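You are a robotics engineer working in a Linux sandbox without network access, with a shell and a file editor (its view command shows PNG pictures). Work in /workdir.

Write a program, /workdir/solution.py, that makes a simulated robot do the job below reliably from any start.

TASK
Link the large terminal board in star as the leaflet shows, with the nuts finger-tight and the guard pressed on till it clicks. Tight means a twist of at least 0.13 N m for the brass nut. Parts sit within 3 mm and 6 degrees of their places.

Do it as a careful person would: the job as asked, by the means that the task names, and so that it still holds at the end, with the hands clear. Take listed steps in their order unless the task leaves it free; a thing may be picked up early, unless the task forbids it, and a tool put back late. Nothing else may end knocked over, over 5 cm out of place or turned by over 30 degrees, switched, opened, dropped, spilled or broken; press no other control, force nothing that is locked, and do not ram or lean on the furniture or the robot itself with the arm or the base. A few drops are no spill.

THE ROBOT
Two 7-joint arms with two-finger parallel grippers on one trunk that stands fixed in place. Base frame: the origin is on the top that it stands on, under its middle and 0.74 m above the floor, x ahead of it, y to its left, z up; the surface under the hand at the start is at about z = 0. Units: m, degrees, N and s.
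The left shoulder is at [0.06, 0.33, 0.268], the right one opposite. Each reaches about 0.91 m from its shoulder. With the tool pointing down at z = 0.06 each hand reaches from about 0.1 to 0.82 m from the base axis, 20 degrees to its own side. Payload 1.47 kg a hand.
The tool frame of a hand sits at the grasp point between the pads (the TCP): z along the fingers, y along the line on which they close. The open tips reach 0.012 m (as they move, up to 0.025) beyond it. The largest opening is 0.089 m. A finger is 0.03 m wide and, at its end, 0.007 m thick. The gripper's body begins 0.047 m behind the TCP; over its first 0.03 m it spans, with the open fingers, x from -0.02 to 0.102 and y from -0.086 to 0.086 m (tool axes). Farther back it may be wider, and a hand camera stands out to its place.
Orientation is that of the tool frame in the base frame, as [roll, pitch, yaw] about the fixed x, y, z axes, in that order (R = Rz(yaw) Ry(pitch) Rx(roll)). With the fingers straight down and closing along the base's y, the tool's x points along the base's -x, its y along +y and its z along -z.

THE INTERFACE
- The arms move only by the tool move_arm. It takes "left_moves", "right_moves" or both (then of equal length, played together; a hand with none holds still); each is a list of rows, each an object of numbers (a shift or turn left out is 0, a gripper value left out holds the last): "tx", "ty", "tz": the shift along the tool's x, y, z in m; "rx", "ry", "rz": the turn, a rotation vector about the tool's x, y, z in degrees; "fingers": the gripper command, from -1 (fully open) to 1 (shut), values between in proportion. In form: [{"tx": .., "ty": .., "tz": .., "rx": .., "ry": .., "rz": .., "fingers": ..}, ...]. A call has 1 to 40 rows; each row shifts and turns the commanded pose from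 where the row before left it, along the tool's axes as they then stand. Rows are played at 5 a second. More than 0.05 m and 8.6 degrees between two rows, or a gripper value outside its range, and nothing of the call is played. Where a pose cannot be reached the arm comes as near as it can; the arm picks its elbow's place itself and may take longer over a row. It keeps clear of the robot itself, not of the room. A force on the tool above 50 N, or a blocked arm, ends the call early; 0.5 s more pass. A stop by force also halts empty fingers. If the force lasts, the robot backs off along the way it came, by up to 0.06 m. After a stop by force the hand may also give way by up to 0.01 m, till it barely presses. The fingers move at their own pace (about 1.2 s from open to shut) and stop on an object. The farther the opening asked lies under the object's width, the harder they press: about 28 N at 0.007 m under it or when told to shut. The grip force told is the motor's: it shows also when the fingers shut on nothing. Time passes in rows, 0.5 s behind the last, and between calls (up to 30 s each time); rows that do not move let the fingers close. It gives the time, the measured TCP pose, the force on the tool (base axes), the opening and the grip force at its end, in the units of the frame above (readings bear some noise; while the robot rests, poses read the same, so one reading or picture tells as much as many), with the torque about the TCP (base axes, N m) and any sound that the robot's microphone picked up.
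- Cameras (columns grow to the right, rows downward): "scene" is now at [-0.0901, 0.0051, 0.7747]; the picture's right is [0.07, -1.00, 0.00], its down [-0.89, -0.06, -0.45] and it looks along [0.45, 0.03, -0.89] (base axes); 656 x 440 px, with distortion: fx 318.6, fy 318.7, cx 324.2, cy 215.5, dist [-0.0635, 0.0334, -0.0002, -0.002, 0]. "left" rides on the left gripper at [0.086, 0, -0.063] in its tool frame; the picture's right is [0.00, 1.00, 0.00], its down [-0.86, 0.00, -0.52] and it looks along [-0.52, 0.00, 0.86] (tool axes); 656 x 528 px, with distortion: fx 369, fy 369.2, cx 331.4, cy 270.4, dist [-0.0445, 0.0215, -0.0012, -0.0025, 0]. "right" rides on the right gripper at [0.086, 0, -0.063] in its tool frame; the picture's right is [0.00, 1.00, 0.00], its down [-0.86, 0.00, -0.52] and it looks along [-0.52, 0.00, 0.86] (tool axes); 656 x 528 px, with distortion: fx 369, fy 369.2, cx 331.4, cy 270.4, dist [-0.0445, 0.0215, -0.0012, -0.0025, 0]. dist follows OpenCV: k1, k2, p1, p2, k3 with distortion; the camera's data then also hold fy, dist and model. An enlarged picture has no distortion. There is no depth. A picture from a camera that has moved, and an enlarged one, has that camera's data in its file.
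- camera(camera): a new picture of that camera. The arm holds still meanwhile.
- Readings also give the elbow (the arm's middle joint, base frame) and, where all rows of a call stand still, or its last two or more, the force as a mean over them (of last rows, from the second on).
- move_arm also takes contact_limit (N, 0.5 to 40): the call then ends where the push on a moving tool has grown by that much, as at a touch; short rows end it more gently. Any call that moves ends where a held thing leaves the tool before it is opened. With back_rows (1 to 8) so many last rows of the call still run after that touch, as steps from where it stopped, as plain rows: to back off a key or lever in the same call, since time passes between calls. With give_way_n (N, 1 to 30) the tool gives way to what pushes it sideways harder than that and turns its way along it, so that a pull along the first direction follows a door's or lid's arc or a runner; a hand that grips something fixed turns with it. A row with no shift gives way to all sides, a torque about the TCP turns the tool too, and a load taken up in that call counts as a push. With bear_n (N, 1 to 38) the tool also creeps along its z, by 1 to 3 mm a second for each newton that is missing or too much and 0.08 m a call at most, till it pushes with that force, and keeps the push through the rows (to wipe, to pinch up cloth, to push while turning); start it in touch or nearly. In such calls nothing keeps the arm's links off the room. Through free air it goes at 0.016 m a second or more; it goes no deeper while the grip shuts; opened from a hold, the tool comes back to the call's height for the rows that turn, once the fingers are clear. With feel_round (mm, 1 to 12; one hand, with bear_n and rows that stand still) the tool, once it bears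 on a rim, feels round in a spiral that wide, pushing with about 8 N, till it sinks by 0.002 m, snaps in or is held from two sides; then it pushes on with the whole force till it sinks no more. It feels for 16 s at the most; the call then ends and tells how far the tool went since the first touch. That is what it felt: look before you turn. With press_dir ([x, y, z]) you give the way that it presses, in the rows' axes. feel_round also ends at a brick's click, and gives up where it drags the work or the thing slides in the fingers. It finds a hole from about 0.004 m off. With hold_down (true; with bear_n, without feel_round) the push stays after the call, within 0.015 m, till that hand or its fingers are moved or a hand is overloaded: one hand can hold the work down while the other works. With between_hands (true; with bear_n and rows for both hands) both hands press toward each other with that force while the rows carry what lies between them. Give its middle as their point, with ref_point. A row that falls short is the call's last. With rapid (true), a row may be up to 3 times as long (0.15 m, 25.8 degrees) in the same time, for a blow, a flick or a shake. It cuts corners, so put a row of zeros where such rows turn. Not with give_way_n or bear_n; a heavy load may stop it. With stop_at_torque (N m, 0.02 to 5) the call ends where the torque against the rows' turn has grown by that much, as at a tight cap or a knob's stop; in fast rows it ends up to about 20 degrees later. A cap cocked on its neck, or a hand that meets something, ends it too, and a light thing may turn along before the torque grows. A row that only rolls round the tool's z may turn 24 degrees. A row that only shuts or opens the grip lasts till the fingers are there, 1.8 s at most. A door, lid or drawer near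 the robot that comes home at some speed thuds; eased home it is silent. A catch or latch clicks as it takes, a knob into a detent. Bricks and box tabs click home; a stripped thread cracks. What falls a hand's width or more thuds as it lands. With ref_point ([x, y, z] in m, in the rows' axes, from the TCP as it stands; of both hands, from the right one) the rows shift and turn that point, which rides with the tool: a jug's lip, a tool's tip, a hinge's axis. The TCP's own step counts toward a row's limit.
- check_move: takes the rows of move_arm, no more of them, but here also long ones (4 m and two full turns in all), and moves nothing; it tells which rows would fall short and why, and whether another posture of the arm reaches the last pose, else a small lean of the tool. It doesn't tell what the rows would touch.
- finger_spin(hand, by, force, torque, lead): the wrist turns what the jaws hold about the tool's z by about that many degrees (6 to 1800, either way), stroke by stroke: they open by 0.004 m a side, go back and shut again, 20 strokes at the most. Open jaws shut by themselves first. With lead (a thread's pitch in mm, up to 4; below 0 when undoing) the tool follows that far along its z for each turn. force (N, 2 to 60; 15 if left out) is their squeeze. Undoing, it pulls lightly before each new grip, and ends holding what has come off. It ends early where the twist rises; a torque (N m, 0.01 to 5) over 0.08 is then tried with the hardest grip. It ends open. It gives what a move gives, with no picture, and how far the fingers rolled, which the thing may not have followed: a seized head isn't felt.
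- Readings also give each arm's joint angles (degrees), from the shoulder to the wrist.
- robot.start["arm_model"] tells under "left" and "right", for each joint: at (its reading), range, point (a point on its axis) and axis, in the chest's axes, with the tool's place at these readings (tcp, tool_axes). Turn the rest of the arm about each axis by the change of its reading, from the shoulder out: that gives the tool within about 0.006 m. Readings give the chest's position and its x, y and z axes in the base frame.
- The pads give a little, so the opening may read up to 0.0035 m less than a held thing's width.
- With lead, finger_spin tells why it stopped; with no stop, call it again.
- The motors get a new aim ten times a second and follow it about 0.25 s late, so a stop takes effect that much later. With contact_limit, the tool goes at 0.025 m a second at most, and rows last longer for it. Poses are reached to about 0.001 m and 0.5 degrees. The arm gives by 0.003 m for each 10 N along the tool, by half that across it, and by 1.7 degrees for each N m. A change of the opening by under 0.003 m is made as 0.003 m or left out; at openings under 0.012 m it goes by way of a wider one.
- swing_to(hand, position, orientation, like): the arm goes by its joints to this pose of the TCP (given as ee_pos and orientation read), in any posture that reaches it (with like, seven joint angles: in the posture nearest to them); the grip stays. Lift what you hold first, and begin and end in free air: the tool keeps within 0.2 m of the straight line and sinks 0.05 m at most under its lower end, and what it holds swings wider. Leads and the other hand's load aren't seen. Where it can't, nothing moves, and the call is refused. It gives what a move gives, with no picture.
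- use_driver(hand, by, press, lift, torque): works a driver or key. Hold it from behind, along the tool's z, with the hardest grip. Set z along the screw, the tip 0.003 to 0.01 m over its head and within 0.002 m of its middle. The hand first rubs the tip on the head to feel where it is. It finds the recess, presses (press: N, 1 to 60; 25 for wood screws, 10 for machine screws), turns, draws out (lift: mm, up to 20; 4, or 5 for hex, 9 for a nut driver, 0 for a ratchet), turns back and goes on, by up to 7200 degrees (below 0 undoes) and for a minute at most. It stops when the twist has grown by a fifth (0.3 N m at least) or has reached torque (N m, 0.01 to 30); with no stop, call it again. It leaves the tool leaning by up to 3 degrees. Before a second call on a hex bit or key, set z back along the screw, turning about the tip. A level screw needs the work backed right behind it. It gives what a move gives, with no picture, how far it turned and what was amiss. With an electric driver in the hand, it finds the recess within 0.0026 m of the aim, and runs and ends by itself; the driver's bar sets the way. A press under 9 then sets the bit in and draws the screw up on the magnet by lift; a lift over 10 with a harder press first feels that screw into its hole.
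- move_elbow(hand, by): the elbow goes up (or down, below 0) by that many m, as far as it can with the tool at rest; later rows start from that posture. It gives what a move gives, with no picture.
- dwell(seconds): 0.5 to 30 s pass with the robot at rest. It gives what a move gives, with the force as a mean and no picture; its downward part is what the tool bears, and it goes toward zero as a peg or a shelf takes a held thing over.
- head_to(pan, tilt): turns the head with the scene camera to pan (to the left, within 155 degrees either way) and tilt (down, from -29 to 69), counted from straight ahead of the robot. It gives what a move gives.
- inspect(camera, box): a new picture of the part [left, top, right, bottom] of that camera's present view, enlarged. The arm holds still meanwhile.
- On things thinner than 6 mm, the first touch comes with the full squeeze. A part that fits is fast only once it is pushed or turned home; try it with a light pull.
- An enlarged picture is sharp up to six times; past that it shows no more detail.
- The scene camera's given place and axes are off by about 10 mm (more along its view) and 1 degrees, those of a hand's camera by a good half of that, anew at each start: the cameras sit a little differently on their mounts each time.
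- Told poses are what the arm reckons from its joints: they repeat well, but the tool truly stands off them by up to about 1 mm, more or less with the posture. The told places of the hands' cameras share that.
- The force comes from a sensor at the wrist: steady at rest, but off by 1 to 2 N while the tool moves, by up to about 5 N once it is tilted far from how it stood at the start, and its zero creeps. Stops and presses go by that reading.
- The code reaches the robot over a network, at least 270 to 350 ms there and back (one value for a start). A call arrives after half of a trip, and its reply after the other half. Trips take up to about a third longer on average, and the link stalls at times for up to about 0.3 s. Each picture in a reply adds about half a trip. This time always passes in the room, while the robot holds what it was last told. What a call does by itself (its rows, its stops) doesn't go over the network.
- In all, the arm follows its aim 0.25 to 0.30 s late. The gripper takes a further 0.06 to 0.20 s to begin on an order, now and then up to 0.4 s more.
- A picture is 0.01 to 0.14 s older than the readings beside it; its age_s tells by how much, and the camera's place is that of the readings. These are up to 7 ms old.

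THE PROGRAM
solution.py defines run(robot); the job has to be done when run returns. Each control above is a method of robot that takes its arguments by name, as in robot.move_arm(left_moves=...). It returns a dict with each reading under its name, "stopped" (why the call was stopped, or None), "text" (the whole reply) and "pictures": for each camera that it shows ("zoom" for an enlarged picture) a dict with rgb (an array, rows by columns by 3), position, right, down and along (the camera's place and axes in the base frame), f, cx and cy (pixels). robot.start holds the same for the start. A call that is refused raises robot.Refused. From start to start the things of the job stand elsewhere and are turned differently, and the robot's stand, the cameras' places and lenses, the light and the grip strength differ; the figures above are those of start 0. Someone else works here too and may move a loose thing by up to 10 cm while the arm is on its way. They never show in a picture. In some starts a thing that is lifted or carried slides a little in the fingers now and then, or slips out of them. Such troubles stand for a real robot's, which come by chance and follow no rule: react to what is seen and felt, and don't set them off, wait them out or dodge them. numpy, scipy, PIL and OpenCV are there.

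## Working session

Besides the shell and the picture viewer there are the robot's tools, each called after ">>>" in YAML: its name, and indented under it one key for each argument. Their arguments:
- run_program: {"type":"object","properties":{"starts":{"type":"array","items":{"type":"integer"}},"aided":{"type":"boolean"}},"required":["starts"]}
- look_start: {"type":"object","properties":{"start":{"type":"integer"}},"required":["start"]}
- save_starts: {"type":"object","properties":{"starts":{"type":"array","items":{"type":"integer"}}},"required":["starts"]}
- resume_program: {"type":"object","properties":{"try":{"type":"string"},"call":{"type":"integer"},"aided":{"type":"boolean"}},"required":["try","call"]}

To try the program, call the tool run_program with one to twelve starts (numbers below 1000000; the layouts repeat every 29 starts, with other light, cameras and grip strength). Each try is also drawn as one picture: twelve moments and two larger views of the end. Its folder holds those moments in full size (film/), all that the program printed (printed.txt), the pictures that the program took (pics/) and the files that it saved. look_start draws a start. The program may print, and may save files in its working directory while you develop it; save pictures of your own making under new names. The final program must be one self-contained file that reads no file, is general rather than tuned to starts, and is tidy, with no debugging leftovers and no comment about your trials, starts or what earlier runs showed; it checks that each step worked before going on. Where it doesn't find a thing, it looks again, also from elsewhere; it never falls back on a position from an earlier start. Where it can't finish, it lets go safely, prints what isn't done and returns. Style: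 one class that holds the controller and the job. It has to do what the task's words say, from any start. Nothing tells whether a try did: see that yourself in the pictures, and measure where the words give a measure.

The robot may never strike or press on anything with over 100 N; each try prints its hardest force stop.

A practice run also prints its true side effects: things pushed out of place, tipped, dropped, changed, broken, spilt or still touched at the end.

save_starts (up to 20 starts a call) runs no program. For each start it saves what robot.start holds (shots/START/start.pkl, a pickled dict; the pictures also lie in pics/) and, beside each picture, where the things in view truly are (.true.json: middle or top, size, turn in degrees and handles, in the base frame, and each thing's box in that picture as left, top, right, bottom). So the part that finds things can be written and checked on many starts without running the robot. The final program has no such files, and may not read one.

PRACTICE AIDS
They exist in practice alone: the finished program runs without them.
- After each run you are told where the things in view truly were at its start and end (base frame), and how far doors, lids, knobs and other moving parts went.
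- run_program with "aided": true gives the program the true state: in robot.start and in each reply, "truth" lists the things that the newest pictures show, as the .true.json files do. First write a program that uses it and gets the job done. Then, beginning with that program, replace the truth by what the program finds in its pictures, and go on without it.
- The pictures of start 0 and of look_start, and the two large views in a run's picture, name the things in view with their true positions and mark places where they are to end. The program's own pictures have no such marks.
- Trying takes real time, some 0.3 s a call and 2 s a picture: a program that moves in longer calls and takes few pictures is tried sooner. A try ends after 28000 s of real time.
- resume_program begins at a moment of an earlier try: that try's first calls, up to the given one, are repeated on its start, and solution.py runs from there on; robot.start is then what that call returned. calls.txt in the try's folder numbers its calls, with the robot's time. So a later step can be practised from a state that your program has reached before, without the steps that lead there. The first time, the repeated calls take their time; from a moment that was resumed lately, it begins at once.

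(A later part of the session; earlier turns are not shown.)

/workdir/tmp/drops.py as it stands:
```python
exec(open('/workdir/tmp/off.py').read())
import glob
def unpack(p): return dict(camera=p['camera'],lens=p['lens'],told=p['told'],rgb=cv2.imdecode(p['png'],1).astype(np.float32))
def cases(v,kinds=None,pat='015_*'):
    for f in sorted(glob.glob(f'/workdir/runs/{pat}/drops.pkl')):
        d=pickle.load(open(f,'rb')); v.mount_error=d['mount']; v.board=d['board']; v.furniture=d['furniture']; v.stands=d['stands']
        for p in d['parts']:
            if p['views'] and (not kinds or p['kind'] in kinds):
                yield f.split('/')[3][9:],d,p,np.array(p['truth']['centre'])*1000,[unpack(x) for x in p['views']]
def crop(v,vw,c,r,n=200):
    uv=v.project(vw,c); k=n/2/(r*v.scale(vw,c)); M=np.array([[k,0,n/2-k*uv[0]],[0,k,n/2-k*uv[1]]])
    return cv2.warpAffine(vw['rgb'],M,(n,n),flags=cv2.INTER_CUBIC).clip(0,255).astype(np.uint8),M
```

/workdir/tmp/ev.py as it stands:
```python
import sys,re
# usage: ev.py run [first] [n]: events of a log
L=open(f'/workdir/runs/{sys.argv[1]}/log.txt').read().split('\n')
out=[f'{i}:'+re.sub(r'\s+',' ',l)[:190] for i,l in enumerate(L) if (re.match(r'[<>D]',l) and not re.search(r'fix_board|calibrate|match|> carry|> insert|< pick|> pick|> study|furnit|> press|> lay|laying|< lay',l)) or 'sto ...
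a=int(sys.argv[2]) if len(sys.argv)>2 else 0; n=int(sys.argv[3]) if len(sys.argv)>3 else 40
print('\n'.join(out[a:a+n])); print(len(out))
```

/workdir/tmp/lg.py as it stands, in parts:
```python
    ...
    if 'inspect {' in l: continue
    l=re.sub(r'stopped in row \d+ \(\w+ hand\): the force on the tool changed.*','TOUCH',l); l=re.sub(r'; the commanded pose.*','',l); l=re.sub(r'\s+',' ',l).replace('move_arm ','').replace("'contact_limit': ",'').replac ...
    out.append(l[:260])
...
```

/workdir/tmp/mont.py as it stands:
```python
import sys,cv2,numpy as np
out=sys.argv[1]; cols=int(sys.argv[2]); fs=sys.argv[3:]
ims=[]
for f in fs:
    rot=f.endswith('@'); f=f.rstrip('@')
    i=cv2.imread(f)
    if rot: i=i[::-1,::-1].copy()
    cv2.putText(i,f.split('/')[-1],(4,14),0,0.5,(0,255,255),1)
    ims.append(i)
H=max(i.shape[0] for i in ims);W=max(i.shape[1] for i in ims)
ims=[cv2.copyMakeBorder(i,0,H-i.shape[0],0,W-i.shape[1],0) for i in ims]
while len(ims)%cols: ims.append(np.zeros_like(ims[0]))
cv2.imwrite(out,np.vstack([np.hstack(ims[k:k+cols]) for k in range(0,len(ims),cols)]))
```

```bash
cd /workdir; p(){ sed -n "$2p" runs/$1/log.txt | sed -E 's/the commanded pose.*//' | cut -c1-330; echo; }; p 030_start246 592,614; p 030_start250 510,529; p 029_start235 465,483;  python3 tmp/ev.py 030_start248 0 400 | awk '/fit barrier .-25. -22/{p=1} /fit guard/{p=0} p' | cut -c1-200
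```

```text
< take barrier = True  (0.0s)
< pick = None  (12.5s)
> carry [-25.  -22.5  60.    0.    0.    0. ]
  #587 t1083 move_arm r [39]  [335.    2.1 156.   90.3 -46.    0.1] F [-1.3 -0.9 -1.3] g40.1 
  #588 t1086 move_arm r [2] {'contact_limit': 5} [336.2   0.1 107.6  90.3 -46.    0.1] F [-1.3 -0.7 -1.1] g40.1 
< carry = [-25.  -22.5  60.    0.    0.    0. ]  (0.1s)
> insert [-25.  -22.5  60.    0.    0.    0. ]
  #589 camera {'camera': 'right'}
< fix_board = None board [360.6  49.2   0.    0.3   0.    0. ] mount [-1.9 -3.2  4.9  0.5  0.  -0.6] (0.0s)
  #590 inspect {'camera': 'right', 'box': [208, 257, 464, 463]}
< check_hold = None moved [ 0.  0.  0.  0.  0. -0.] err [0.  0.8 0.6] yaw 3.4 tilt 0 (0.6s)
  #591 t1089 move_arm r [2] {'contact_limit': 8} [335.9   1.3  96.6  90.3 -46.    0.1] F [-0.3 -0.7 -1.3] g40.1 
  #592 t1090 move_arm r [4] {'contact_limit': 11} [336.1   1.6  91.3  90.8 -46.7  -0.3] F [-0.7 -0.4  0.1] g40.1 ["stopped in row 4 (right hand): the force on the tool changed by as much as was asked; 
  #593 t1100 move_arm r [10] {'bear_n': 14, 'feel_round': 3} [336.2  -3.2  77.4  92.  -48.2   0. ] F [-1.  -1.   0.6] g40.1 ['the right tool went since the first touch: [0.0004, -0.0047, -0.014]', 'stopped in row 10 (right hand): it sank and bears again, or is held from two sides; 
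< insert = True  (0.7s)
  #594 t1102 move_arm r [1]  [336.2  -3.2  77.4  92.1 -48.   -0.1] F [-1.1 -0.7 -1.1] g48.8 
> press_home barrier [-25.  -22.5  60.    0.    0.    0. ] [14, 22]
  #595 t1103 move_arm r [2]  [336.1  -3.1 143.3  92.1 -47.9  -0.1] F [-1.2 -0.4 -1.5] g48.8 
  #596 t1106 move_arm r [13]  [ 335.7   26.9  143.1 -179.9   -0.1    0.2] F [-0.8 -0.6 -1.3] g0.0 
  #597 t1108 move_arm r [2] {'contact_limit': 8} [ 336.4   26.4  123.4 -179.6   -0.1   -0.1] F [-0.7 -0.5 -0.9] g0.0 
  #598 t1110 move_arm r [4] {'contact_limit': 3} [ 335.    26.2  104.7 -179.6   -0.1   -0.1] F [-0.6 -0.7 -1.3] g0.0 
< press_home = False  (0.0s)
> pick barrier [-25.  -22.5  60.    0.    0.    0. ]

  #509 t1005 move_arm r [28]  [ 334.7 -146.3  156.5   90.1  -46.5   -0.1] F [-0.2 -0.4 -0.1] g40.0 ['stops so far: 1, the hardest at 50 N']
  #510 t1008 move_arm r [2] {'contact_limit': 5} [ 334.9 -145.   105.5   89.7  -45.9    0. ] F [-0.3 -0.4  0.1] g40.0 ['stops so far: 1, the hardest at 50 N']
< carry = [-25.  -22.5  60.  180.    0.    0. ]  (0.1s)
> insert [-25.  -22.5  60.  180.    0.    0. ]
  #511 camera {'camera': 'right'}
< fix_board = None board [359.7 -97.8   0.3  -0.5   0.    0. ] mount [ 1.7  0.7  2.1  0.3 -0.6 -0.4] (0.0s)
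  #512 inspect {'camera': 'right', 'box': [203, 249, 457, 453]}
< check_hold = None moved [ 0. -0.  0.  0.  0. -0.] err [ 0.  -2.2 -0.7] yaw 0.6 tilt 0 (0.6s)
  #513 t1011 move_arm r [2] {'contact_limit': 8} [ 334.2 -144.1   96.3   89.2  -45.9   -0. ] F [-0.1 -0.5 -0.1] g40.0 ['stops so far: 1, the hardest at 50 N']
  #514 t1013 move_arm r [4] {'contact_limit': 11} [ 335.  -143.4   88.9   89.6  -46.6    0.3] F [-0.4 -0.2  0.6] g40.0 ['stops so far: 1, the hardest at 50 N', "stopped in row 4 (right hand): the force on the tool changed by as much as was asked; 
  #515 t1020 move_arm r [10] {'bear_n': 14, 'feel_round': 3} [ 329.2 -141.3   74.7   90.2  -49.1   -0. ] F [-0.8 -0.9  1.5] g40.0 ['the right tool went since the first touch: [-0.006, 0.0021, -0.014]', 'stops so far: 1, the hardest at 50 N', 'stopped in row 10 (right hand): it sank and bears again, or is held from two sides; 
< insert = True  (0.7s)
  #516 t1022 move_arm r [1]  [ 329.5 -141.3   74.8   90.1  -48.9    0.1] F [-0.3 -0.1  0.1] g48.8 ['stops so far: 1, the hardest at 50 N']
> press_home barrier [-25.  -22.5  60.    0.    0.    0. ] [14, 22]
  #517 t1023 move_arm r [2]  [ 330.  -140.8  143.6   90.1  -48.7    0. ] F [-0.1 -0.4  0. ] g48.8 ['stops so far: 1, the hardest at 50 N']
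  #518 t1026 move_arm r [13]  [ 333.8 -120.2  143.2  179.7   -0.1   -0.3] F [-0.5 -0.3 -0.1] g0.0 ['stops so far: 1, the hardest at 50 N']
  #519 t1028 move_arm r [2] {'contact_limit': 8} [ 334.6 -120.7  123.7  179.5    0.2    0.3] F [-0.5 -0.2 -0.2] g0.0 ['stops so far: 1, the hardest at 50 N']
  #520 t1030 move_arm r [4] {'contact_limit': 3} [ 334.5 -119.9  105.5  179.5   -0.2    0.2] F [-0.2 -0.4  0. ] g0.0 ['stops so far: 1, the hardest at 50 N']
< press_home = False  (0.0s)
> pick barrier [-25.  -22.5  60.    0.    0.    0. ]

  #402 t1241 move_arm r [1] {'contact_limit': 5} [285.8 -53.8 107.6 -90.3 -46.1   0.3] F [-4.  -0.3  0. ] g39.9 
< carry = [-25.   22.5  60.  180.    0.    0. ]  (0.1s)
> insert [-25.   22.5  60.  180.    0.    0. ]
  #403 camera {'camera': 'right'}
< fix_board = None board [ 310.  -102.4    0.4    0.     0.     0. ] mount [-1.3 -2.9 -4.8  0.  -0.1 -0.1] (0.0s)
  #404 inspect {'camera': 'right', 'box': [216, 260, 456, 453]}
< check_hold = None moved [ 0. -0.  0. -0.  0.  0.] err [-0.2  1.8  2.8] yaw -0.0 tilt 1 (0.5s)
  #405 t1244 move_arm r [2] {'contact_limit': 8} [284.4 -56.   97.  -90.3 -46.1   0.3] F [-3.8 -0.4  0.1] g39.9 
  #406 t1246 move_arm r [4] {'contact_limit': 11} [286.1 -55.2  92.6 -90.  -46.7  -0.4] F [-3.9 -0.7  1.5] g39.9 ["stopped in row 3 (right hand): the force on the tool changed by as much as was asked; 
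  #407 t1256 move_arm r [10] {'bear_n': 14, 'feel_round': 3} [288.9 -57.6  78.6 -91.8 -48.1  -0.6] F [-3.8 -1.   1.2] g39.9 ['the right tool went since the first touch: [0.0026, -0.0024, -0.0139]', 'stopped in row 10 (right hand): it sank and bears again, or is held from two sides; 
< insert = True  (0.6s)
  #408 t1257 move_arm r [1]  [288.9 -57.6  78.6 -91.8 -48.1  -0.6] F [-4.1 -0.8  0.1] g48.8 
> press_home barrier [-25.   22.5  60.    0.    0.    0. ] [14, 22]
  #409 t1258 move_arm r [2]  [288.3 -57.7 143.9 -91.7 -47.6  -0.6] F [-3.9 -0.6  0. ] g48.8 
  #410 t1262 move_arm r [13]  [285.2 -79.6 143.7 180.    0.    0.3] F [-1.3  0.3  0. ] g0.0 
  #411 t1264 move_arm r [2] {'contact_limit': 8} [285.3 -80.3 123.6 180.    0.   -0.1] F [-1.3  0.   0.1] g0.0 
  #412 t1266 move_arm r [4] {'contact_limit': 3} [284.7 -79.4 108.1 180.    0.   -0.1] F [-1.4  0.5  0.8] g0.0 ["stopped in row 4 (right hand): the force on the tool changed by as much as was asked; 
< press_home = True  (0.0s)
  #413 t1267 move_arm r [2]  [284.5 -80.  149.7 180.    0.1  -0.2] F [-1.6  0.2 -0.1] g0.0 

208:> fit barrier [-25. -22.5 60. 0. 0. 0. ]
210:< plan_grasp barrier = right cost 3 gap 16 grip 0 [ 295.4 -408.6 63. 179.4 0. 0. ] (1.1s)
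215:< settle barrier = [0.92, [ 295.9 -408.9 30. -0.2 0. 0. ]] err [ 0.9 -0.9 0. ] yaw -0.2 tilt 0 (0.1s)
216:< plan_grasp barrier = right cost 1 gap 16 grip 0 [ 295.9 -408.9 63. 179.8 0. 0. ] (1.0s)
222:< take barrier = True (0.0s)
227:DROPPED barrier 4
228:< carry = None (0.1s)
251:< study = [ 304.8 -317. 6. 24.2 3.1 -97.3] err [ 0.8 -1. 0. ] yaw 24.2 tilt 97 q [0.85, 0.88] (9.0s)
252:< plan_grasp barrier = right cost 234 gap 52 grip 3 [ 305.9 -316.5 28. 114.2 -0. 3.1] (1.3s)
253:< drags 21 30 [ 304.5 -316.5 33. 179.9 0. 0. ] [45. -0.1]
280:< study = [ 306.7 -316.5 6.3 24.3 3.4 -97.3] err [ 0.7 -0.5 0.3] yaw 24.3 tilt 97 q [0.86, 0.87] (9.6s)
281:< plan_grasp barrier = right cost 124 gap 52 grip 3 [ 307.9 -316. 28.2 114.3 0. 3.4] (0.9s)
288:< take barrier = True (0.1s)
319:< study = [ 154.9 -56. 2.1 -110. -0.5 90. ] err [0.9 0. 0.1] yaw 68.0 tilt 90 q [0.91, 0.91] (9.4s)
320:< plan_grasp barrier = right cost 97 gap 52 grip 3 [154.9 -56. 24.9 160. 0. 0. ] (0.4s)
327:< take barrier = True (0.0s)
358:< study = [159.4 -57.7 2.5 70. 0.2 -90. ] err [ 0.4 -0.7 0.5] yaw 68.0 tilt 90 q [0.91, 0.91] (8.5s)
359:< plan_grasp barrier = right cost 95 gap 60 grip 4 [ 159.4 -57.7 24.5 -110. 0. 0. ] (0.3s)
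366:< take barrier = True (0.0s)
397:< study = [ 159.9 -57.5 2.4 -110.3 -0.2 90.1] err [ 0.9 -0.5 0.4] yaw 67.7 tilt 90 q [0.92, 0.91] (8.7s)
398:< plan_grasp barrier = right cost 95 gap 60 grip 4 [ 159.9 -57.5 24.4 -110.3 0. 0. ] (0.4s)
405:< take barrier = True (0.0s)
436:< study = [ 159.3 -57.7 2.3 -109.6 -0.5 89.7] err [ 0.3 -0.7 0.3] yaw 67.4 tilt 90 q [0.92, 0.91] (9.0s)
437:< plan_grasp barrier = right cost 95 gap 60 grip 4 [ 159.3 -57.7 24.3 -109.6 0. 0. ] (0.4s)
444:< take barrier = True (0.0s)
476:< study = [159.1 -59.3 2.5 70.1 0.2 90. ] err [ 0.1 -0.3 0.5] yaw 68.1 tilt 90 q [0.91, 0.92] (9.7s)
477:< plan_grasp barrier = right cost 88 gap 52 grip 1 [175.4 -65.2 28.5 -19.9 44. -0. ] (0.5s)
484:< take barrier = True (0.0s)
489:< carry = [-25. -22.5 60. 180. 0. 0. ] (0.2s)
494:< check_hold = None moved [-0. 0. -0. -0. 0. 0.] err [ 0.4 -0.8 1.4] yaw -0.1 tilt 0 (0.7s)
497: #476 t936 move_arm r [10] {'bear_n': 14, 'feel_round': 3} [ 334.3 -193. 77.5 90.7 -48.4 0.2] F [0.3 0.2 1.5] g40.0 ['the right tool went since the first touch: [-0.0027, 0.0035, -0.0139]', 
498:< insert = True (0.7s)
505:< press_home = True (0.0s)
511:< seen_at barrier = [-0.1 -0.3 -3.3 0.5 0.9 -1. ] q 0.58 (0.2s)
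512:< fit = None [('barrier', [0.335, -0.128, 0.06], -90.0, 0), ('barrier', [0.333, -0.166, 0.06], -89.0, 5)] (73.7s)
```

```bash
cd /workdir; p(){ sed -n "$2p" runs/$1/log.txt | sed -E 's/the commanded pose.*//' | cut -c1-250; echo; }; p 030_start252 244,262; p 030_start252 657,673;  p 030_start244 288,304; grep -c feel_round runs/029_*/log.txt; python3 tmp/ev.py 030_start244 0 400 | awk '/fit guard/{p=1} p' | sed -E 's/\([0-9.]+s\)//' | cut -c1-170;  python3 tmp/ev.py 030_start250 0 24 | sed -E 's/\([0-9.]+s\)//' | cut -c1-170
```

```text
< study = [ 246.8 -302.6    5.5  -65.6    2.5  -96. ] err [0.8 0.4 0.5] yaw 24.4 tilt 96 q [0.85, 0.87] (9.3s)
< plan_grasp barrier =  right cost 145 gap 52 grip 3 [ 242.2 -305.9   30.5 -154.9  -15.    -2.6] (0.5s)
  #235 t463 move_arm r [23]  [ 252.  -326.9  105.  -154.9  -15.1   -2.5] F [0.2 0.4 0.6] g88.7 
  #236 t465 move_arm r [1]  [ 244.4 -309.7  104.9 -154.9  -15.    -2.5] F [ 0.1  0.3 -0.2] g52.0 
  #237 t468 move_arm r [3] {'contact_limit': 8} [ 241.9 -306.3   51.1 -154.8  -14.8   -2.9] F [0.1 0.4 0.5] g52.0 
  #238 t470 move_arm r [4] {'contact_limit': 8} [ 242.7 -305.1   30.1 -154.9  -15.1   -2.5] F [0.  0.4 0.3] g52.0 
  #239 t471 move_arm r [1]  [ 242.8 -305.1   30.3 -154.9  -15.1   -2.5] F [-0.1  0.4  0.4] g40.1 
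  #240 t473 move_arm r [3] {'contact_limit': 20} [ 241.9 -305.6   52.5 -154.9  -15.1   -2.6] F [0.1 0.3 0.4] g40.1 
< take barrier = True  (0.1s)
< pick = None  (9.9s)
> lay_down
  #241 t474 move_arm r [1]  [ 242.  -305.6   52.4 -154.9  -15.1   -2.5] F [-0.1  0.5  0.5] g40.1 
  #242 t476 move_arm r [2] {'contact_limit': 8} [ 242.6 -305.3   40.4 -154.9  -15.1   -2.5] F [0.3 0.6 0.1] g40.1 
  #243 t478 move_arm r [4] {'contact_limit': 3} [ 242.7 -305.5   35.5 -155.   -15.    -2.5] F [0.9 0.8 0.1] g40.1 ["stopped in row 3 (right hand): the force on the tool changed by as much as was asked; 
  #244 t479 move_arm r [1]  [ 241.6 -305.4   35.4 -154.9  -15.    -2.5] F [-0.1  0.4  0.2] g43.9 
  #245 t482 move_arm r [7]  [ 260.3 -301.    79.1 -154.9  -15.    -2.5] F [-0.2  0.5  0.1] g43.9 
< lay_down = None [] (0.1s)
> pick barrier [-25.   22.5  60.    0.    0.    0. ]
> study barrier [ 246.7 -302.6   11. ]

< plan_grasp barrier =  right cost 121 gap 52 grip 3 [ 209.6 -202.8   24.9   88.5    0.     0. ] (0.8s)
  #648 t1168 move_arm r [5]  [ 229.2 -203.6  100.    88.4    0.1    0.3] F [-0.6  0.1  0.6] g88.4 
  #649 t1170 move_arm r [1]  [ 209.9 -201.9  100.    88.4   -0.3   -0.3] F [0.  0.4 0.3] g51.7 
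  #650 t1173 move_arm r [3] {'contact_limit': 8} [ 209.8 -203.3   42.3   88.6   -0.1   -0. ] F [-0.2  0.2  0.9] g51.7 
  #651 t1175 move_arm r [4] {'contact_limit': 4} [ 209.7 -202.8   22.9   88.6   -0.1   -0. ] F [-0.3  0.   2.1] g51.7 
  #652 t1177 move_arm r [1]  [ 210.5 -202.6   24.7   88.6   -0.1   -0.1] F [-0.5 -1.   7.8] g40.1 
  #653 t1179 move_arm r [3] {'contact_limit': 20} [ 209.2 -202.7   44.9   88.6   -0.1   -0.1] F [0.  0.2 0.6] g40.1 
< take barrier = True  (0.0s)
< pick = None  (10.4s)
> lay_down
  #654 t1180 move_arm r [1]  [ 209.2 -202.8   44.7   88.6   -0.1   -0.1] F [-0.1  0.1  0.7] g40.1 
  #655 t1181 move_arm r [2] {'contact_limit': 8} [ 209.5 -203.    40.7   88.6   -0.1   -0.1] F [-0.1  0.6  1. ] g40.1 
  #656 t1183 move_arm r [4] {'contact_limit': 3} [ 209.7 -202.    24.7   88.7   -0.1   -0.1] F [-0.8  0.8  3.5] g40.1 ['stops so far: 1, the hardest at 50 N', 'stopped in row 4 (right hand): the force on the tool passed its limit at 50 N (the reading
  #657 t1184 move_arm r [1]  [ 209.6 -202.1   24.6   88.7   -0.1   -0.1] F [-0.3  0.2  0.9] g43.9 ['stops so far: 1, the hardest at 50 N']
  #658 t1186 move_arm r [7]  [ 209.1 -202.4   70.1   88.7   -0.1   -0.1] F [-0.4  0.3  0.8] g43.9 ['stops so far: 1, the hardest at 50 N']
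< lay_down = None [] (0.1s)
> pick barrier [-25.  -22.5  60.    0.    0.    0. ]

< study = [ 237.7 -312.6   34.2  160.2   64.5  -21.9] err [-2.3 -0.6  0.2] yaw -19.8 tilt 66 q [0.77, 0.71] (10.1s)
< plan_grasp barrier =  right cost 130 gap 60 grip 4 [ 246.4 -312.    54.4   94.2   -0.    23.5] (0.4s)
  #259 t531 move_arm r [11]  [ 294.9 -307.9  115.4   94.3   -0.1   23.7] F [ 0.1 -0.2 -0.1] g88.3 
  #260 t533 move_arm r [1]  [ 276.1 -310.6  123.4   94.3   -0.1   23.5] F [ 0.  -0.1  0.2] g60.5 
  #261 t536 move_arm r [3] {'contact_limit': 8} [ 254.1 -311.    72.4   93.8   -0.1   23.5] F [ 0.2 -0.2  0.3] g60.5 
  #262 t538 move_arm r [4] {'contact_limit': 8} [ 246.9 -312.5   54.5   94.3   -0.1   23.5] F [-0.3 -0.1  0.3] g60.5 
  #263 t540 move_arm r [1]  [ 247.1 -312.5   54.7   94.3    0.4   23.6] F [ 0.1 -0.4  0.6] g48.0 
  #264 t542 move_arm r [3] {'contact_limit': 20} [ 246.7 -312.1   76.9   94.3    0.4   23.6] F [-0.1 -0.1  0.3] g48.0 
< take barrier = True  (0.0s)
< pick = None  (10.6s)
> lay_down
  #265 t543 move_arm r [1]  [ 246.6 -312.2   76.7   94.3    0.4   23.6] F [-0.1 -0.1  0. ] g48.0 
  #266 t545 move_arm r [3] {'contact_limit': 8} [ 247.6 -312.6   54.4   94.3    0.5   23.6] F [ 0.1 -1.2  1.5] g48.0 ["stopped in row 3 (right hand): the force on the tool changed by as much as was asked; 
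  #267 t547 move_arm r [1]  [ 246.5 -312.2   54.3   94.2    0.    23.5] F [-0.2 -0.4  0.3] g52.0 
  #268 t550 move_arm r [8]  [ 276.6 -309.9   96.    94.2    0.    23.4] F [-0.3 -0.4  0.2] g52.0 
< lay_down = None [] (0.1s)
> pick barrier [-25.  -22.5  60.    0.    0.    0. ]

runs/029_start232/log.txt:2
runs/029_start233/log.txt:1
runs/029_start234/log.txt:3
runs/029_start235/log.txt:1
runs/029_start236/log.txt:1
runs/029_start237/log.txt:0
runs/029_start238/log.txt:2
runs/029_start239/log.txt:3
runs/029_start240/log.txt:1
runs/029_start241/log.txt:0
runs/029_start242/log.txt:2
runs/029_start243/log.txt:4
570:> fit guard [22.5 0. 54.5 90. 0. 0. ]
572:< plan_grasp guard = right cost 5 gap 43 grip 0 [ 339.6 -359.9 38.5 -172.8 0. 0. ] 
576:< settle guard = [0.73, [ 337.8 -360.5 15.5 7.3 0. 0. ]] err [-1.2 -1.5 -0.5] yaw 0.3 tilt 0 
577:< plan_grasp guard = right cost 1 gap 43 grip 0 [ 337.8 -360.5 38.5 -172.7 0. 0. ] 
583:< take guard = True 
588:DROPPED guard 9
589:< carry = None 
600:< study = None q [0.41] 
605:< fix_scene = None mount [ 7.5 0.6 7.8 0.5 -0.5 -0.5] leaflet [597.4 -60.9 132.1 -18. 29. 0. ] 
629:< study = [ 451.5 -234.7 15.2 85.2 -0.3 -180. ] err [-1.5 -0.7 -0.8] yaw 0.2 tilt 180 q [0.83, 0.8] 
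630:< plan_grasp guard = right cost 117 gap 43 grip 1 [ 448.6 -269.6 47.6 -94.8 0. 0. ] 
637:< take guard = True 
666:< study = [ 501.6 -319.9 14.4 1.2 0.3 -89.3] err [-2.4 -0.9 -0.6] yaw 0.2 tilt 90 q [0.77, 0.71] 
687:< plan_grasp guard = right cost 169 gap 43 grip 2 [ 460.2 -320.8 50.1 -178.8 15. 0. ] 
688:< drags 1 27 [ 460.5 -331.5 54.2 90. 0. 0. ] [45. -0.]
717:< study = [ 544.2 -318.1 16.5 1.5 -0.1 -92.1] err [-1.8 -0.1 1.5] yaw 0.5 tilt 90 q [0.77, 0.72] 
725:< plan_grasp guard = right cost 377 gap 43 grip 2 [ 502.8 -319.2 52. -178.5 15. 0. ] 
726:< drags 0
733:< take guard = True 
761:< study = [ 506.6 -289.3 17.2 7. -0.3 -89.7] err [-2.4 0.7 0.2] yaw 1.0 tilt 90 q [0.68, 0.67] 
778:< plan_grasp guard = right cost 303 gap 43 grip 2 [ 471.9 -293.5 49.5 -173. 0. 0. ] 
779:< drags 4 29 [ 469.5 -304.5 56.5 90. 0. 0. ] [-43.5 -11.6]
805:< study = [ 475.9 -297.8 15.9 7. 0.1 -91.6] err [-1.1 0.2 0.9] yaw 0.0 tilt 90 q [0.77, 0.73] 
806:< plan_grasp guard = right cost 146 gap 43 grip 2 [ 434.7 -302.9 51.5 -173. 15. 0. ] 
813:< take guard = True 
844:< study = [ 442.9 -292.5 15.3 -170.4 0.3 88.8] err [-1.1 -0.5 0.3] yaw -0.4 tilt 90 q [0.87, 0.77] 
845:< plan_grasp guard = right cost 115 gap 43 grip 2 [ 402. -299.4 50.6 -170.4 15. 0. ] 
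852:< take guard = True 
883:< study = [ 443.4 -295.6 15.5 -171.2 0.2 88.9] err [-1.6 -0.6 0.5] yaw -0.2 tilt 90 q [0.88, 0.77] 
884:< plan_grasp guard = right cost 115 gap 43 grip 2 [ 402.4 -302. 50.9 -171.2 15. 0. ] 
891:< take guard = True 
894: #872 t1820 move_arm r [17] [ 402.1 -302. 175.8 -171. 15.1 0.4] F [-0.6 -0.6 0.5] g20.8 ['stopped in row 4 (right hand): the held thing left the tool; the commanded p
899:< FAILED guard dev: search cut short
99
32:> fit link [22.5 0. 45.5 90. 0. 0. ]
39:< fix_scene = None mount [ 4.8 -7.8 -17.1 0.6 0.3 -0.1] leaflet [650.1 -38.5 132.1 -9. 29. 0. ] 
58:< plan_grasp link = left cost 16 gap 34 grip 0 [340.9 111.4 34. 179.7 0. 0. ] 
62:< settle link = [0.86, [339.7 110.4 17.5 0.3 0. 0. ]] err [-0.3 0.4 -0.5] yaw 0.3 tilt 0 
63:< plan_grasp link = left cost 15 gap 34 grip 0 [ 339.7 110.4 34. -179.7 0. 0. ] 
69:< take link = True 
74:DROPPED link 18
75:< carry = None 
86:< study = None q [0.32] 
91:< fix_scene = None mount [ 5.5 -9.1 -18.2 0.6 0.3 -0.2] leaflet [650.1 -38.5 132.1 -9. 29. 0. ] 
115:< study = None q [0.37] 
146:< FAILED link no link is to be seen
147:> fit barrier [-25. 22.5 60. 0. 0. 0. ]
149:< plan_grasp barrier = right cost 5 gap 16 grip 0 [ 293.8 -300.9 63. 179.1 0. 0. ] 
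154:< settle barrier = [0.93, [ 294.7 -301.2 30. -0.3 0. 0. ]] err [-0.3 0.8 0. ] yaw -0.3 tilt 0 
155:< plan_grasp barrier = right cost 1 gap 16 grip 0 [ 294.7 -301.2 63. 179.7 0. 0. ] 
161:< take barrier = True 
164: #153 t346 move_arm r [8] [ 295.3 -301.5 92.3 179.7 0.1 -0. ] F [ 0.1 -0.7 -0.2] g0.0 ['stopped in row 1 (right hand): the held thing left the tool; the commanded pos
166:DROPPED barrier 6
167:< carry = None 
190:< study = [ 295.7 -300.7 30.7 -0.5 0.2 -0.2] err [-0.3 1.3 0.7] yaw -0.5 tilt 0 q [0.75, 0.81] 
191:< plan_grasp barrier = right cost 5 gap 16 grip 0 [ 295.7 -300.7 63.7 179.5 0. 0. ] 
198:< take barrier = True 
201: #191 t413 move_arm r [10] [334.2 -79.1 142.7 179.5 0.1 0. ] F [ 0. -0.7 0.2] g0.0 ['stopped in row 9 (right hand): the held thing left the tool; the commanded pose i
116
```

```bash
cd /workdir; sed -n 74,147p runs/030_start250/log.txt | cut -c1-150 | grep -v "move_arm\|swing" | head -50; ls runs/030_start250/pics | sed -n 20,90p | tr '\n' ' '; ls tmp | tr '\n' ' '
```

```text
DROPPED link 18
< carry = None  (0.1s)
> pick link [22.5  0.  50.5 90.   0.   0. ]
> study link [376.4 -69.8 108.6]
  #68 camera {'camera': 'left'}
  #71 camera {'camera': 'left'}
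  #74 camera {'camera': 'left'}
  #77 camera {'camera': 'left'}
< study = None  q [0.32] (9.7s)
  #80 camera {'camera': 'scene'}
  #81 inspect {'camera': 'scene', 'box': [266, 179, 375, 253]}
< fix_scene = None mount [  5.5  -9.1 -18.2   0.6   0.3  -0.2] leaflet [650.1 -38.5 132.1  -9.   29.    0. ] (2.1s)
  #82 inspect {'camera': 'scene', 'box': [337, 137, 447, 210]}
< match guard = [0.83, [ 470.4 -396.2   15.5   80.5    0.     0. ]] err [-1.6 -0.2 -0.5] yaw -0.5 tilt 0 (0.2s)
  #83 inspect {'camera': 'scene', 'box': [345, 176, 455, 249]}
< match barrier = [0.89, [ 293.6 -357.    30.    -0.7    0.     0. ]] err [-1.4  1.   0. ] yaw -0.7 tilt 0 (0.2s)
  #84 inspect {'camera': 'scene', 'box': [329, 179, 438, 252]}
< match barrier = [0.89, [ 293.8 -300.9   30.    -0.9    0.     0. ]] err [-1.2  1.1  0. ] yaw -0.9 tilt 0 (0.2s)
  #85 inspect {'camera': 'scene', 'box': [170, 178, 280, 251]}
< match nut = [0.81, [428.6 217.7   5.   15.7   0.    0. ]] err [1.6 0.7 0. ] yaw 0.7 tilt 0 (0.1s)
  #86 inspect {'camera': 'scene', 'box': [221, 155, 330, 228]}
< match nut = [0.75, [486.7  36.4   5.   26.    0.    0. ]] err [0.7 0.4 0. ] yaw -0.0 tilt 0 (0.1s)
  #87 inspect {'camera': 'scene', 'box': [249, 223, 359, 297]}
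< match nut = [0.71, [207.9 -19.7   5.   31.    0.    0. ]] err [-0.1  2.3  0. ] yaw -1.0 tilt 0 (0.1s)
> study link [ 359.6 -158.8   -0. ]
  #92 camera {'camera': 'right'}
  #95 camera {'camera': 'right'}
  #98 camera {'camera': 'right'}
  #101 camera {'camera': 'right'}
< study = None  q [0.37] (10.4s)
  #109 camera {'camera': 'left'}
  #112 camera {'camera': 'left'}
  #115 camera {'camera': 'left'}
  #118 camera {'camera': 'left'}
  #121 camera {'camera': 'left'}
  #129 camera {'camera': 'right'}
  #132 camera {'camera': 'right'}
  #135 camera {'camera': 'right'}
  #138 camera {'camera': 'right'}
  #141 camera {'camera': 'right'}
< FAILED link no link is to be seen
043_right.png 047_right.json 047_right.png 050_right.json 050_right.png 056_scene.json 056_scene.png 057_zoom.json 057_zoom.png 058_zoom.json 058_zoom.png 059_zoom.json 059_zoom.png 060_zoom.json 060_zoom.png 061_zoom.json 061_zoom.png 063_zoom.json 063_zoom.png 064_zoom.json 064_zoom.png 065_zoom.json 065_zoom.png 066_zoom.json 066_zoom.png 073_left.json 073_left.png 088_left.json 088_left.png 092_left.json 092_left.png 095_left.json 095_left.png 099_left.json 099_left.png 103_scene.json 103_scene.png 104_zoom.json 104_zoom.png 105_zoom.json 105_zoom.png 106_zoom.json 106_zoom.png 107_zoom.json 107_zoom.png 108_zoom.json 108_zoom.png 109_zoom.json 109_zoom.png 110_zoom.json 110_zoom.png 116_right.json 116_right.png 120_right.json 120_right.png 123_right.json 123_right.png 127_right.json 127_right.png 137_left.json 137_left.png 140_left.json 140_left.png 143_left.json 143_left.png 147_left.json 147_left.png 150_left.json 150_left.png 160_right.json 160_right.png a.png a.py a.txt b.png b.txt barrier.png base.py c.png c1.npy d.png drops.py e1.py e2.py e3.py e30.py e4.py ed.py ev.py g.pkl geo.py holdfit.pkl holds.py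 items.pkl kin.py lab.py lay.py lg.py link.png m.png mean36.npy mean49.npy mean61.npy meas.py mont.py n.png nut.png nuts.sh o1.txt o2.txt off.py ov.py ov.txt ov0.png ov1.png ov2.png ov3.png p2.py p3.py plan.py seen.py slips.py stand.py studies.py t1.py t10.py t11.py t12.py t13.py t14.py t15.py t2.py t2_all.txt t2_new.txt t2_old.txt t3.py t4.py t5.py t6.py t7.py t8.py tri.py 
```

```bash
cd /workdir; P=runs/030_start250/pics; python3 tmp/mont.py tmp/m.png 2 $P/088_left.png $P/092_left.png $P/095_left.png $P/099_left.png; cat tmp/off.py tmp/studies.py tmp/seen.py | head -120
```

```text
import sys,pickle,cv2,time,numpy as np
sys.path.insert(0,'/workdir'); import build
np.set_printoptions(precision=2,suppress=True,linewidth=200)
src=build.expand('00_head')+build.expand('01_const')+'class V:\n'+''.join(build.expand(n) for n in ('10_geom','20_motion','30_vision','35_fallen'))
exec(compile(src,'/tmp/vis.py','exec')); open('/tmp/vis.py','w').write(src)
class Q: gl=60.5;gw=15.5;gh=15.5;cz=5;cx=5;lr=11;lh=5.5;nr=8.4;ni=6.5;nc=9.8;nz=4;nb=4
class R:
    def camera(s,camera): return {'pictures':{camera:s.pic}}
    def inspect(s,camera,box): return {'pictures':{'zoom':s.pic}}
def make():
    v=V(); v.robot=R(); v.mount_error={c:np.eye(4) for c in('scene','left','right')}; v.marks=v.make_marks(); v.shapes=v.make_shapes(); return v
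def view(v,pic,cam): v.robot.pic=pic; return v.look(cam)
def mont(ims,cols,out,w=656,h=528):
    ims=[cv2.resize(np.uint8(np.clip(i,0,255))[:,:,::-1],(w,h),interpolation=cv2.INTER_AREA) for i in ims]
    while len(ims)%cols: ims.append(np.zeros_like(ims[0]))
    cv2.imwrite(out,np.vstack([np.hstack(ims[i:i+cols]) for i in range(0,len(ims),cols)]))
def overlay(v,vw,kind,pose,pad=0.75,rest=True,txt=''):
    P=v.edge_pairs(vw,kind,pose,rest)[:,0]; uv=v.project(vw,v.apply(pose,P)); c=(uv.max(0)+uv.min(0))/2; h=int(np.ptp(uv,axis=0).max()*pad)+4
    k=160/h; M=np.array([[k,0,160-k*c[0]],[0,k,160-k*c[1]]]); im=cv2.warpAffine(vw['rgb'],M,(320,320),flags=cv2.INTER_CUBIC).clip(0,255).astype(np.uint8)
    for p in uv@M[:,:2].T+M[:,2]: cv2.circle(im,(int(round(p[0])),int(round(p[1]))),1,(255,0,255),-1)
    cv2.putText(im,txt,(3,14),0,.45,(255,255,0),1); return im
KIND={'star link':'link','brass nut':'nut','phase barrier':'barrier','finger guard':'guard'}
exec(open('/workdir/tmp/drops.py').read())
import re,json,os
def load(f,cam):
    j=json.load(open(f[:-4]+'.json')); j['rgb']=cv2.imread(f)[:,:,::-1]; return j
def nums(s): return np.array([float(x) for x in s.split()])
def studies(v,pat,kinds=None):
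    for run in sorted(glob.glob(f'/workdir/runs/{pat}')):
        L=open(run+'/log.txt').read().split('\n'); pics=sorted(glob.glob(run+'/pics/*.png'),key=lambda f:int(os.path.basename(f).split('_')[0]))[3:]
        k=0; cur=None; sides=iter(('left','right'))
        for n,l in enumerate(L):
            m=re.match(r'< calibrate.*board \[(.*?)\] mount \[(.*?)\]',l)
            if m: v.board=v.pose(*nums(m[1])); v.mount_error[next(sides)]=v.pose(*nums(m[2]))
            m=re.match(r"  #\d+ (camera|inspect) \{'camera': '(\w+)'",l)
            if m:
                if cur is not None: cur[m[1]].append((pics[k],m[2]))
                k+=1
            m=re.match(r'> study (\w+) \[(.*?)\]',l)
            if m: cur=dict(kind=m[1],point=nums(m[2]),camera=[],inspect=[],name=f'{run[-7:]}:{n}')
            if l.startswith('< study') and cur:
                m=re.match(r'< study = \[(.*?)\] err \[(.*?)\] yaw (\S+) tilt (\S+)',l)
                cur['pose']=v.pose(*nums(m[1])) if m else None; cur['err']=nums(m[2]) if m else None; cur['tilt']=float(m[4]) if m else None
                if not kinds or cur['kind'] in kinds:
                    cur['get']=lambda key,a=0,b=9,cur=cur:[view(v,load(f,c),c) for f,c in cur[key][a:b]]
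                    yield cur
                cur=None
exec(open('/workdir/tmp/off.py').read())
import re,json,os,glob
def load(f):
    j=json.load(open(f[:-4]+'.json')); j['rgb']=cv2.imread(f)[:,:,::-1]; return j
def nums(s): return np.array([float(x) for x in s.split()])
def seens(v,pat):
    """yield (name, kind, step index, view) for every seen_at, and calibration views"""
    for run in sorted(glob.glob(f'/workdir/runs/{pat}')):
        L=open(run+'/log.txt').read().split('\n'); pics=sorted(glob.glob(run+'/pics/*.png'),key=lambda f:int(os.path.basename(f).split('_')[0]))[3:]
        k=0; sides=iter(('left','right')); cal=[]; step=-1
        for n,l in enumerate(L):
            m=re.match(r'< calibrate.*board \[(.*?)\] mount \[(.*?)\]',l)
            if m:
                v.board=v.pose(*nums(m[1])); s=next(sides); v.mount_error[s]=v.pose(*nums(m[2]))
                for f,c in cal:
                    if c==s: yield run[-3:],'empty',-1,view(v,load(f),c)
            m=re.match(r'< fix_board.*board \[(.*?)\]',l)
            if m: v.board=v.pose(*nums(m[1]))
            m=re.match(r"  #\d+ (camera|inspect) \{'camera': '(\w+)'",l)
            if m: last=(pics[k],m[2]); cal.append(last); k+=1
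            if l.startswith('> fit'): step+=1
            m=re.match(r'< seen_at (\w+)',l)
            if m: yield run[-3:],m[1],step,view(v,load(last[0]),last[1])
def check(v,vw,kind,place):
    pose=v.board@place
    axes = ([0], [0], np.arange(-3, 18, 0.5), range(0, 60, 5) if kind == "nut" else [0], [0], [0])
    return max((v.refine([vw], kind, start, True, (0.5, 0.5, 2, 3, 1, 1), 0.5) for start in v.scan(vw, kind, pose, True, axes, 0.5)), key=lambda fit: fit[0])
if __name__=='__main__':
    v=make(); ims=[]; E={}
    for name,kind,step,vw in seens(v,'019_*'):
        if kind=='empty':
            for k,i in (('link',0),('barrier',4),('guard',6),('nut',1)):
                s,p=check(v,vw,k,v.pose(*STEPS[i][1])); E.setdefault('no '+k,[]).append(s)
        else:
            place=v.pose(*STEPS[step][1]); s,p=check(v,vw,kind,place); E.setdefault(kind,[]).append(s)
            if kind=='link': ims.append(overlay(v,vw,kind,p,0.6,txt=f'{name} {s:.2f}'))
    for k,a in E.items(): print(k,len(a),np.percentile(a,[0,10,50,90,100]))
    mont(ims,4,'/tmp/m.png',400,400)
```

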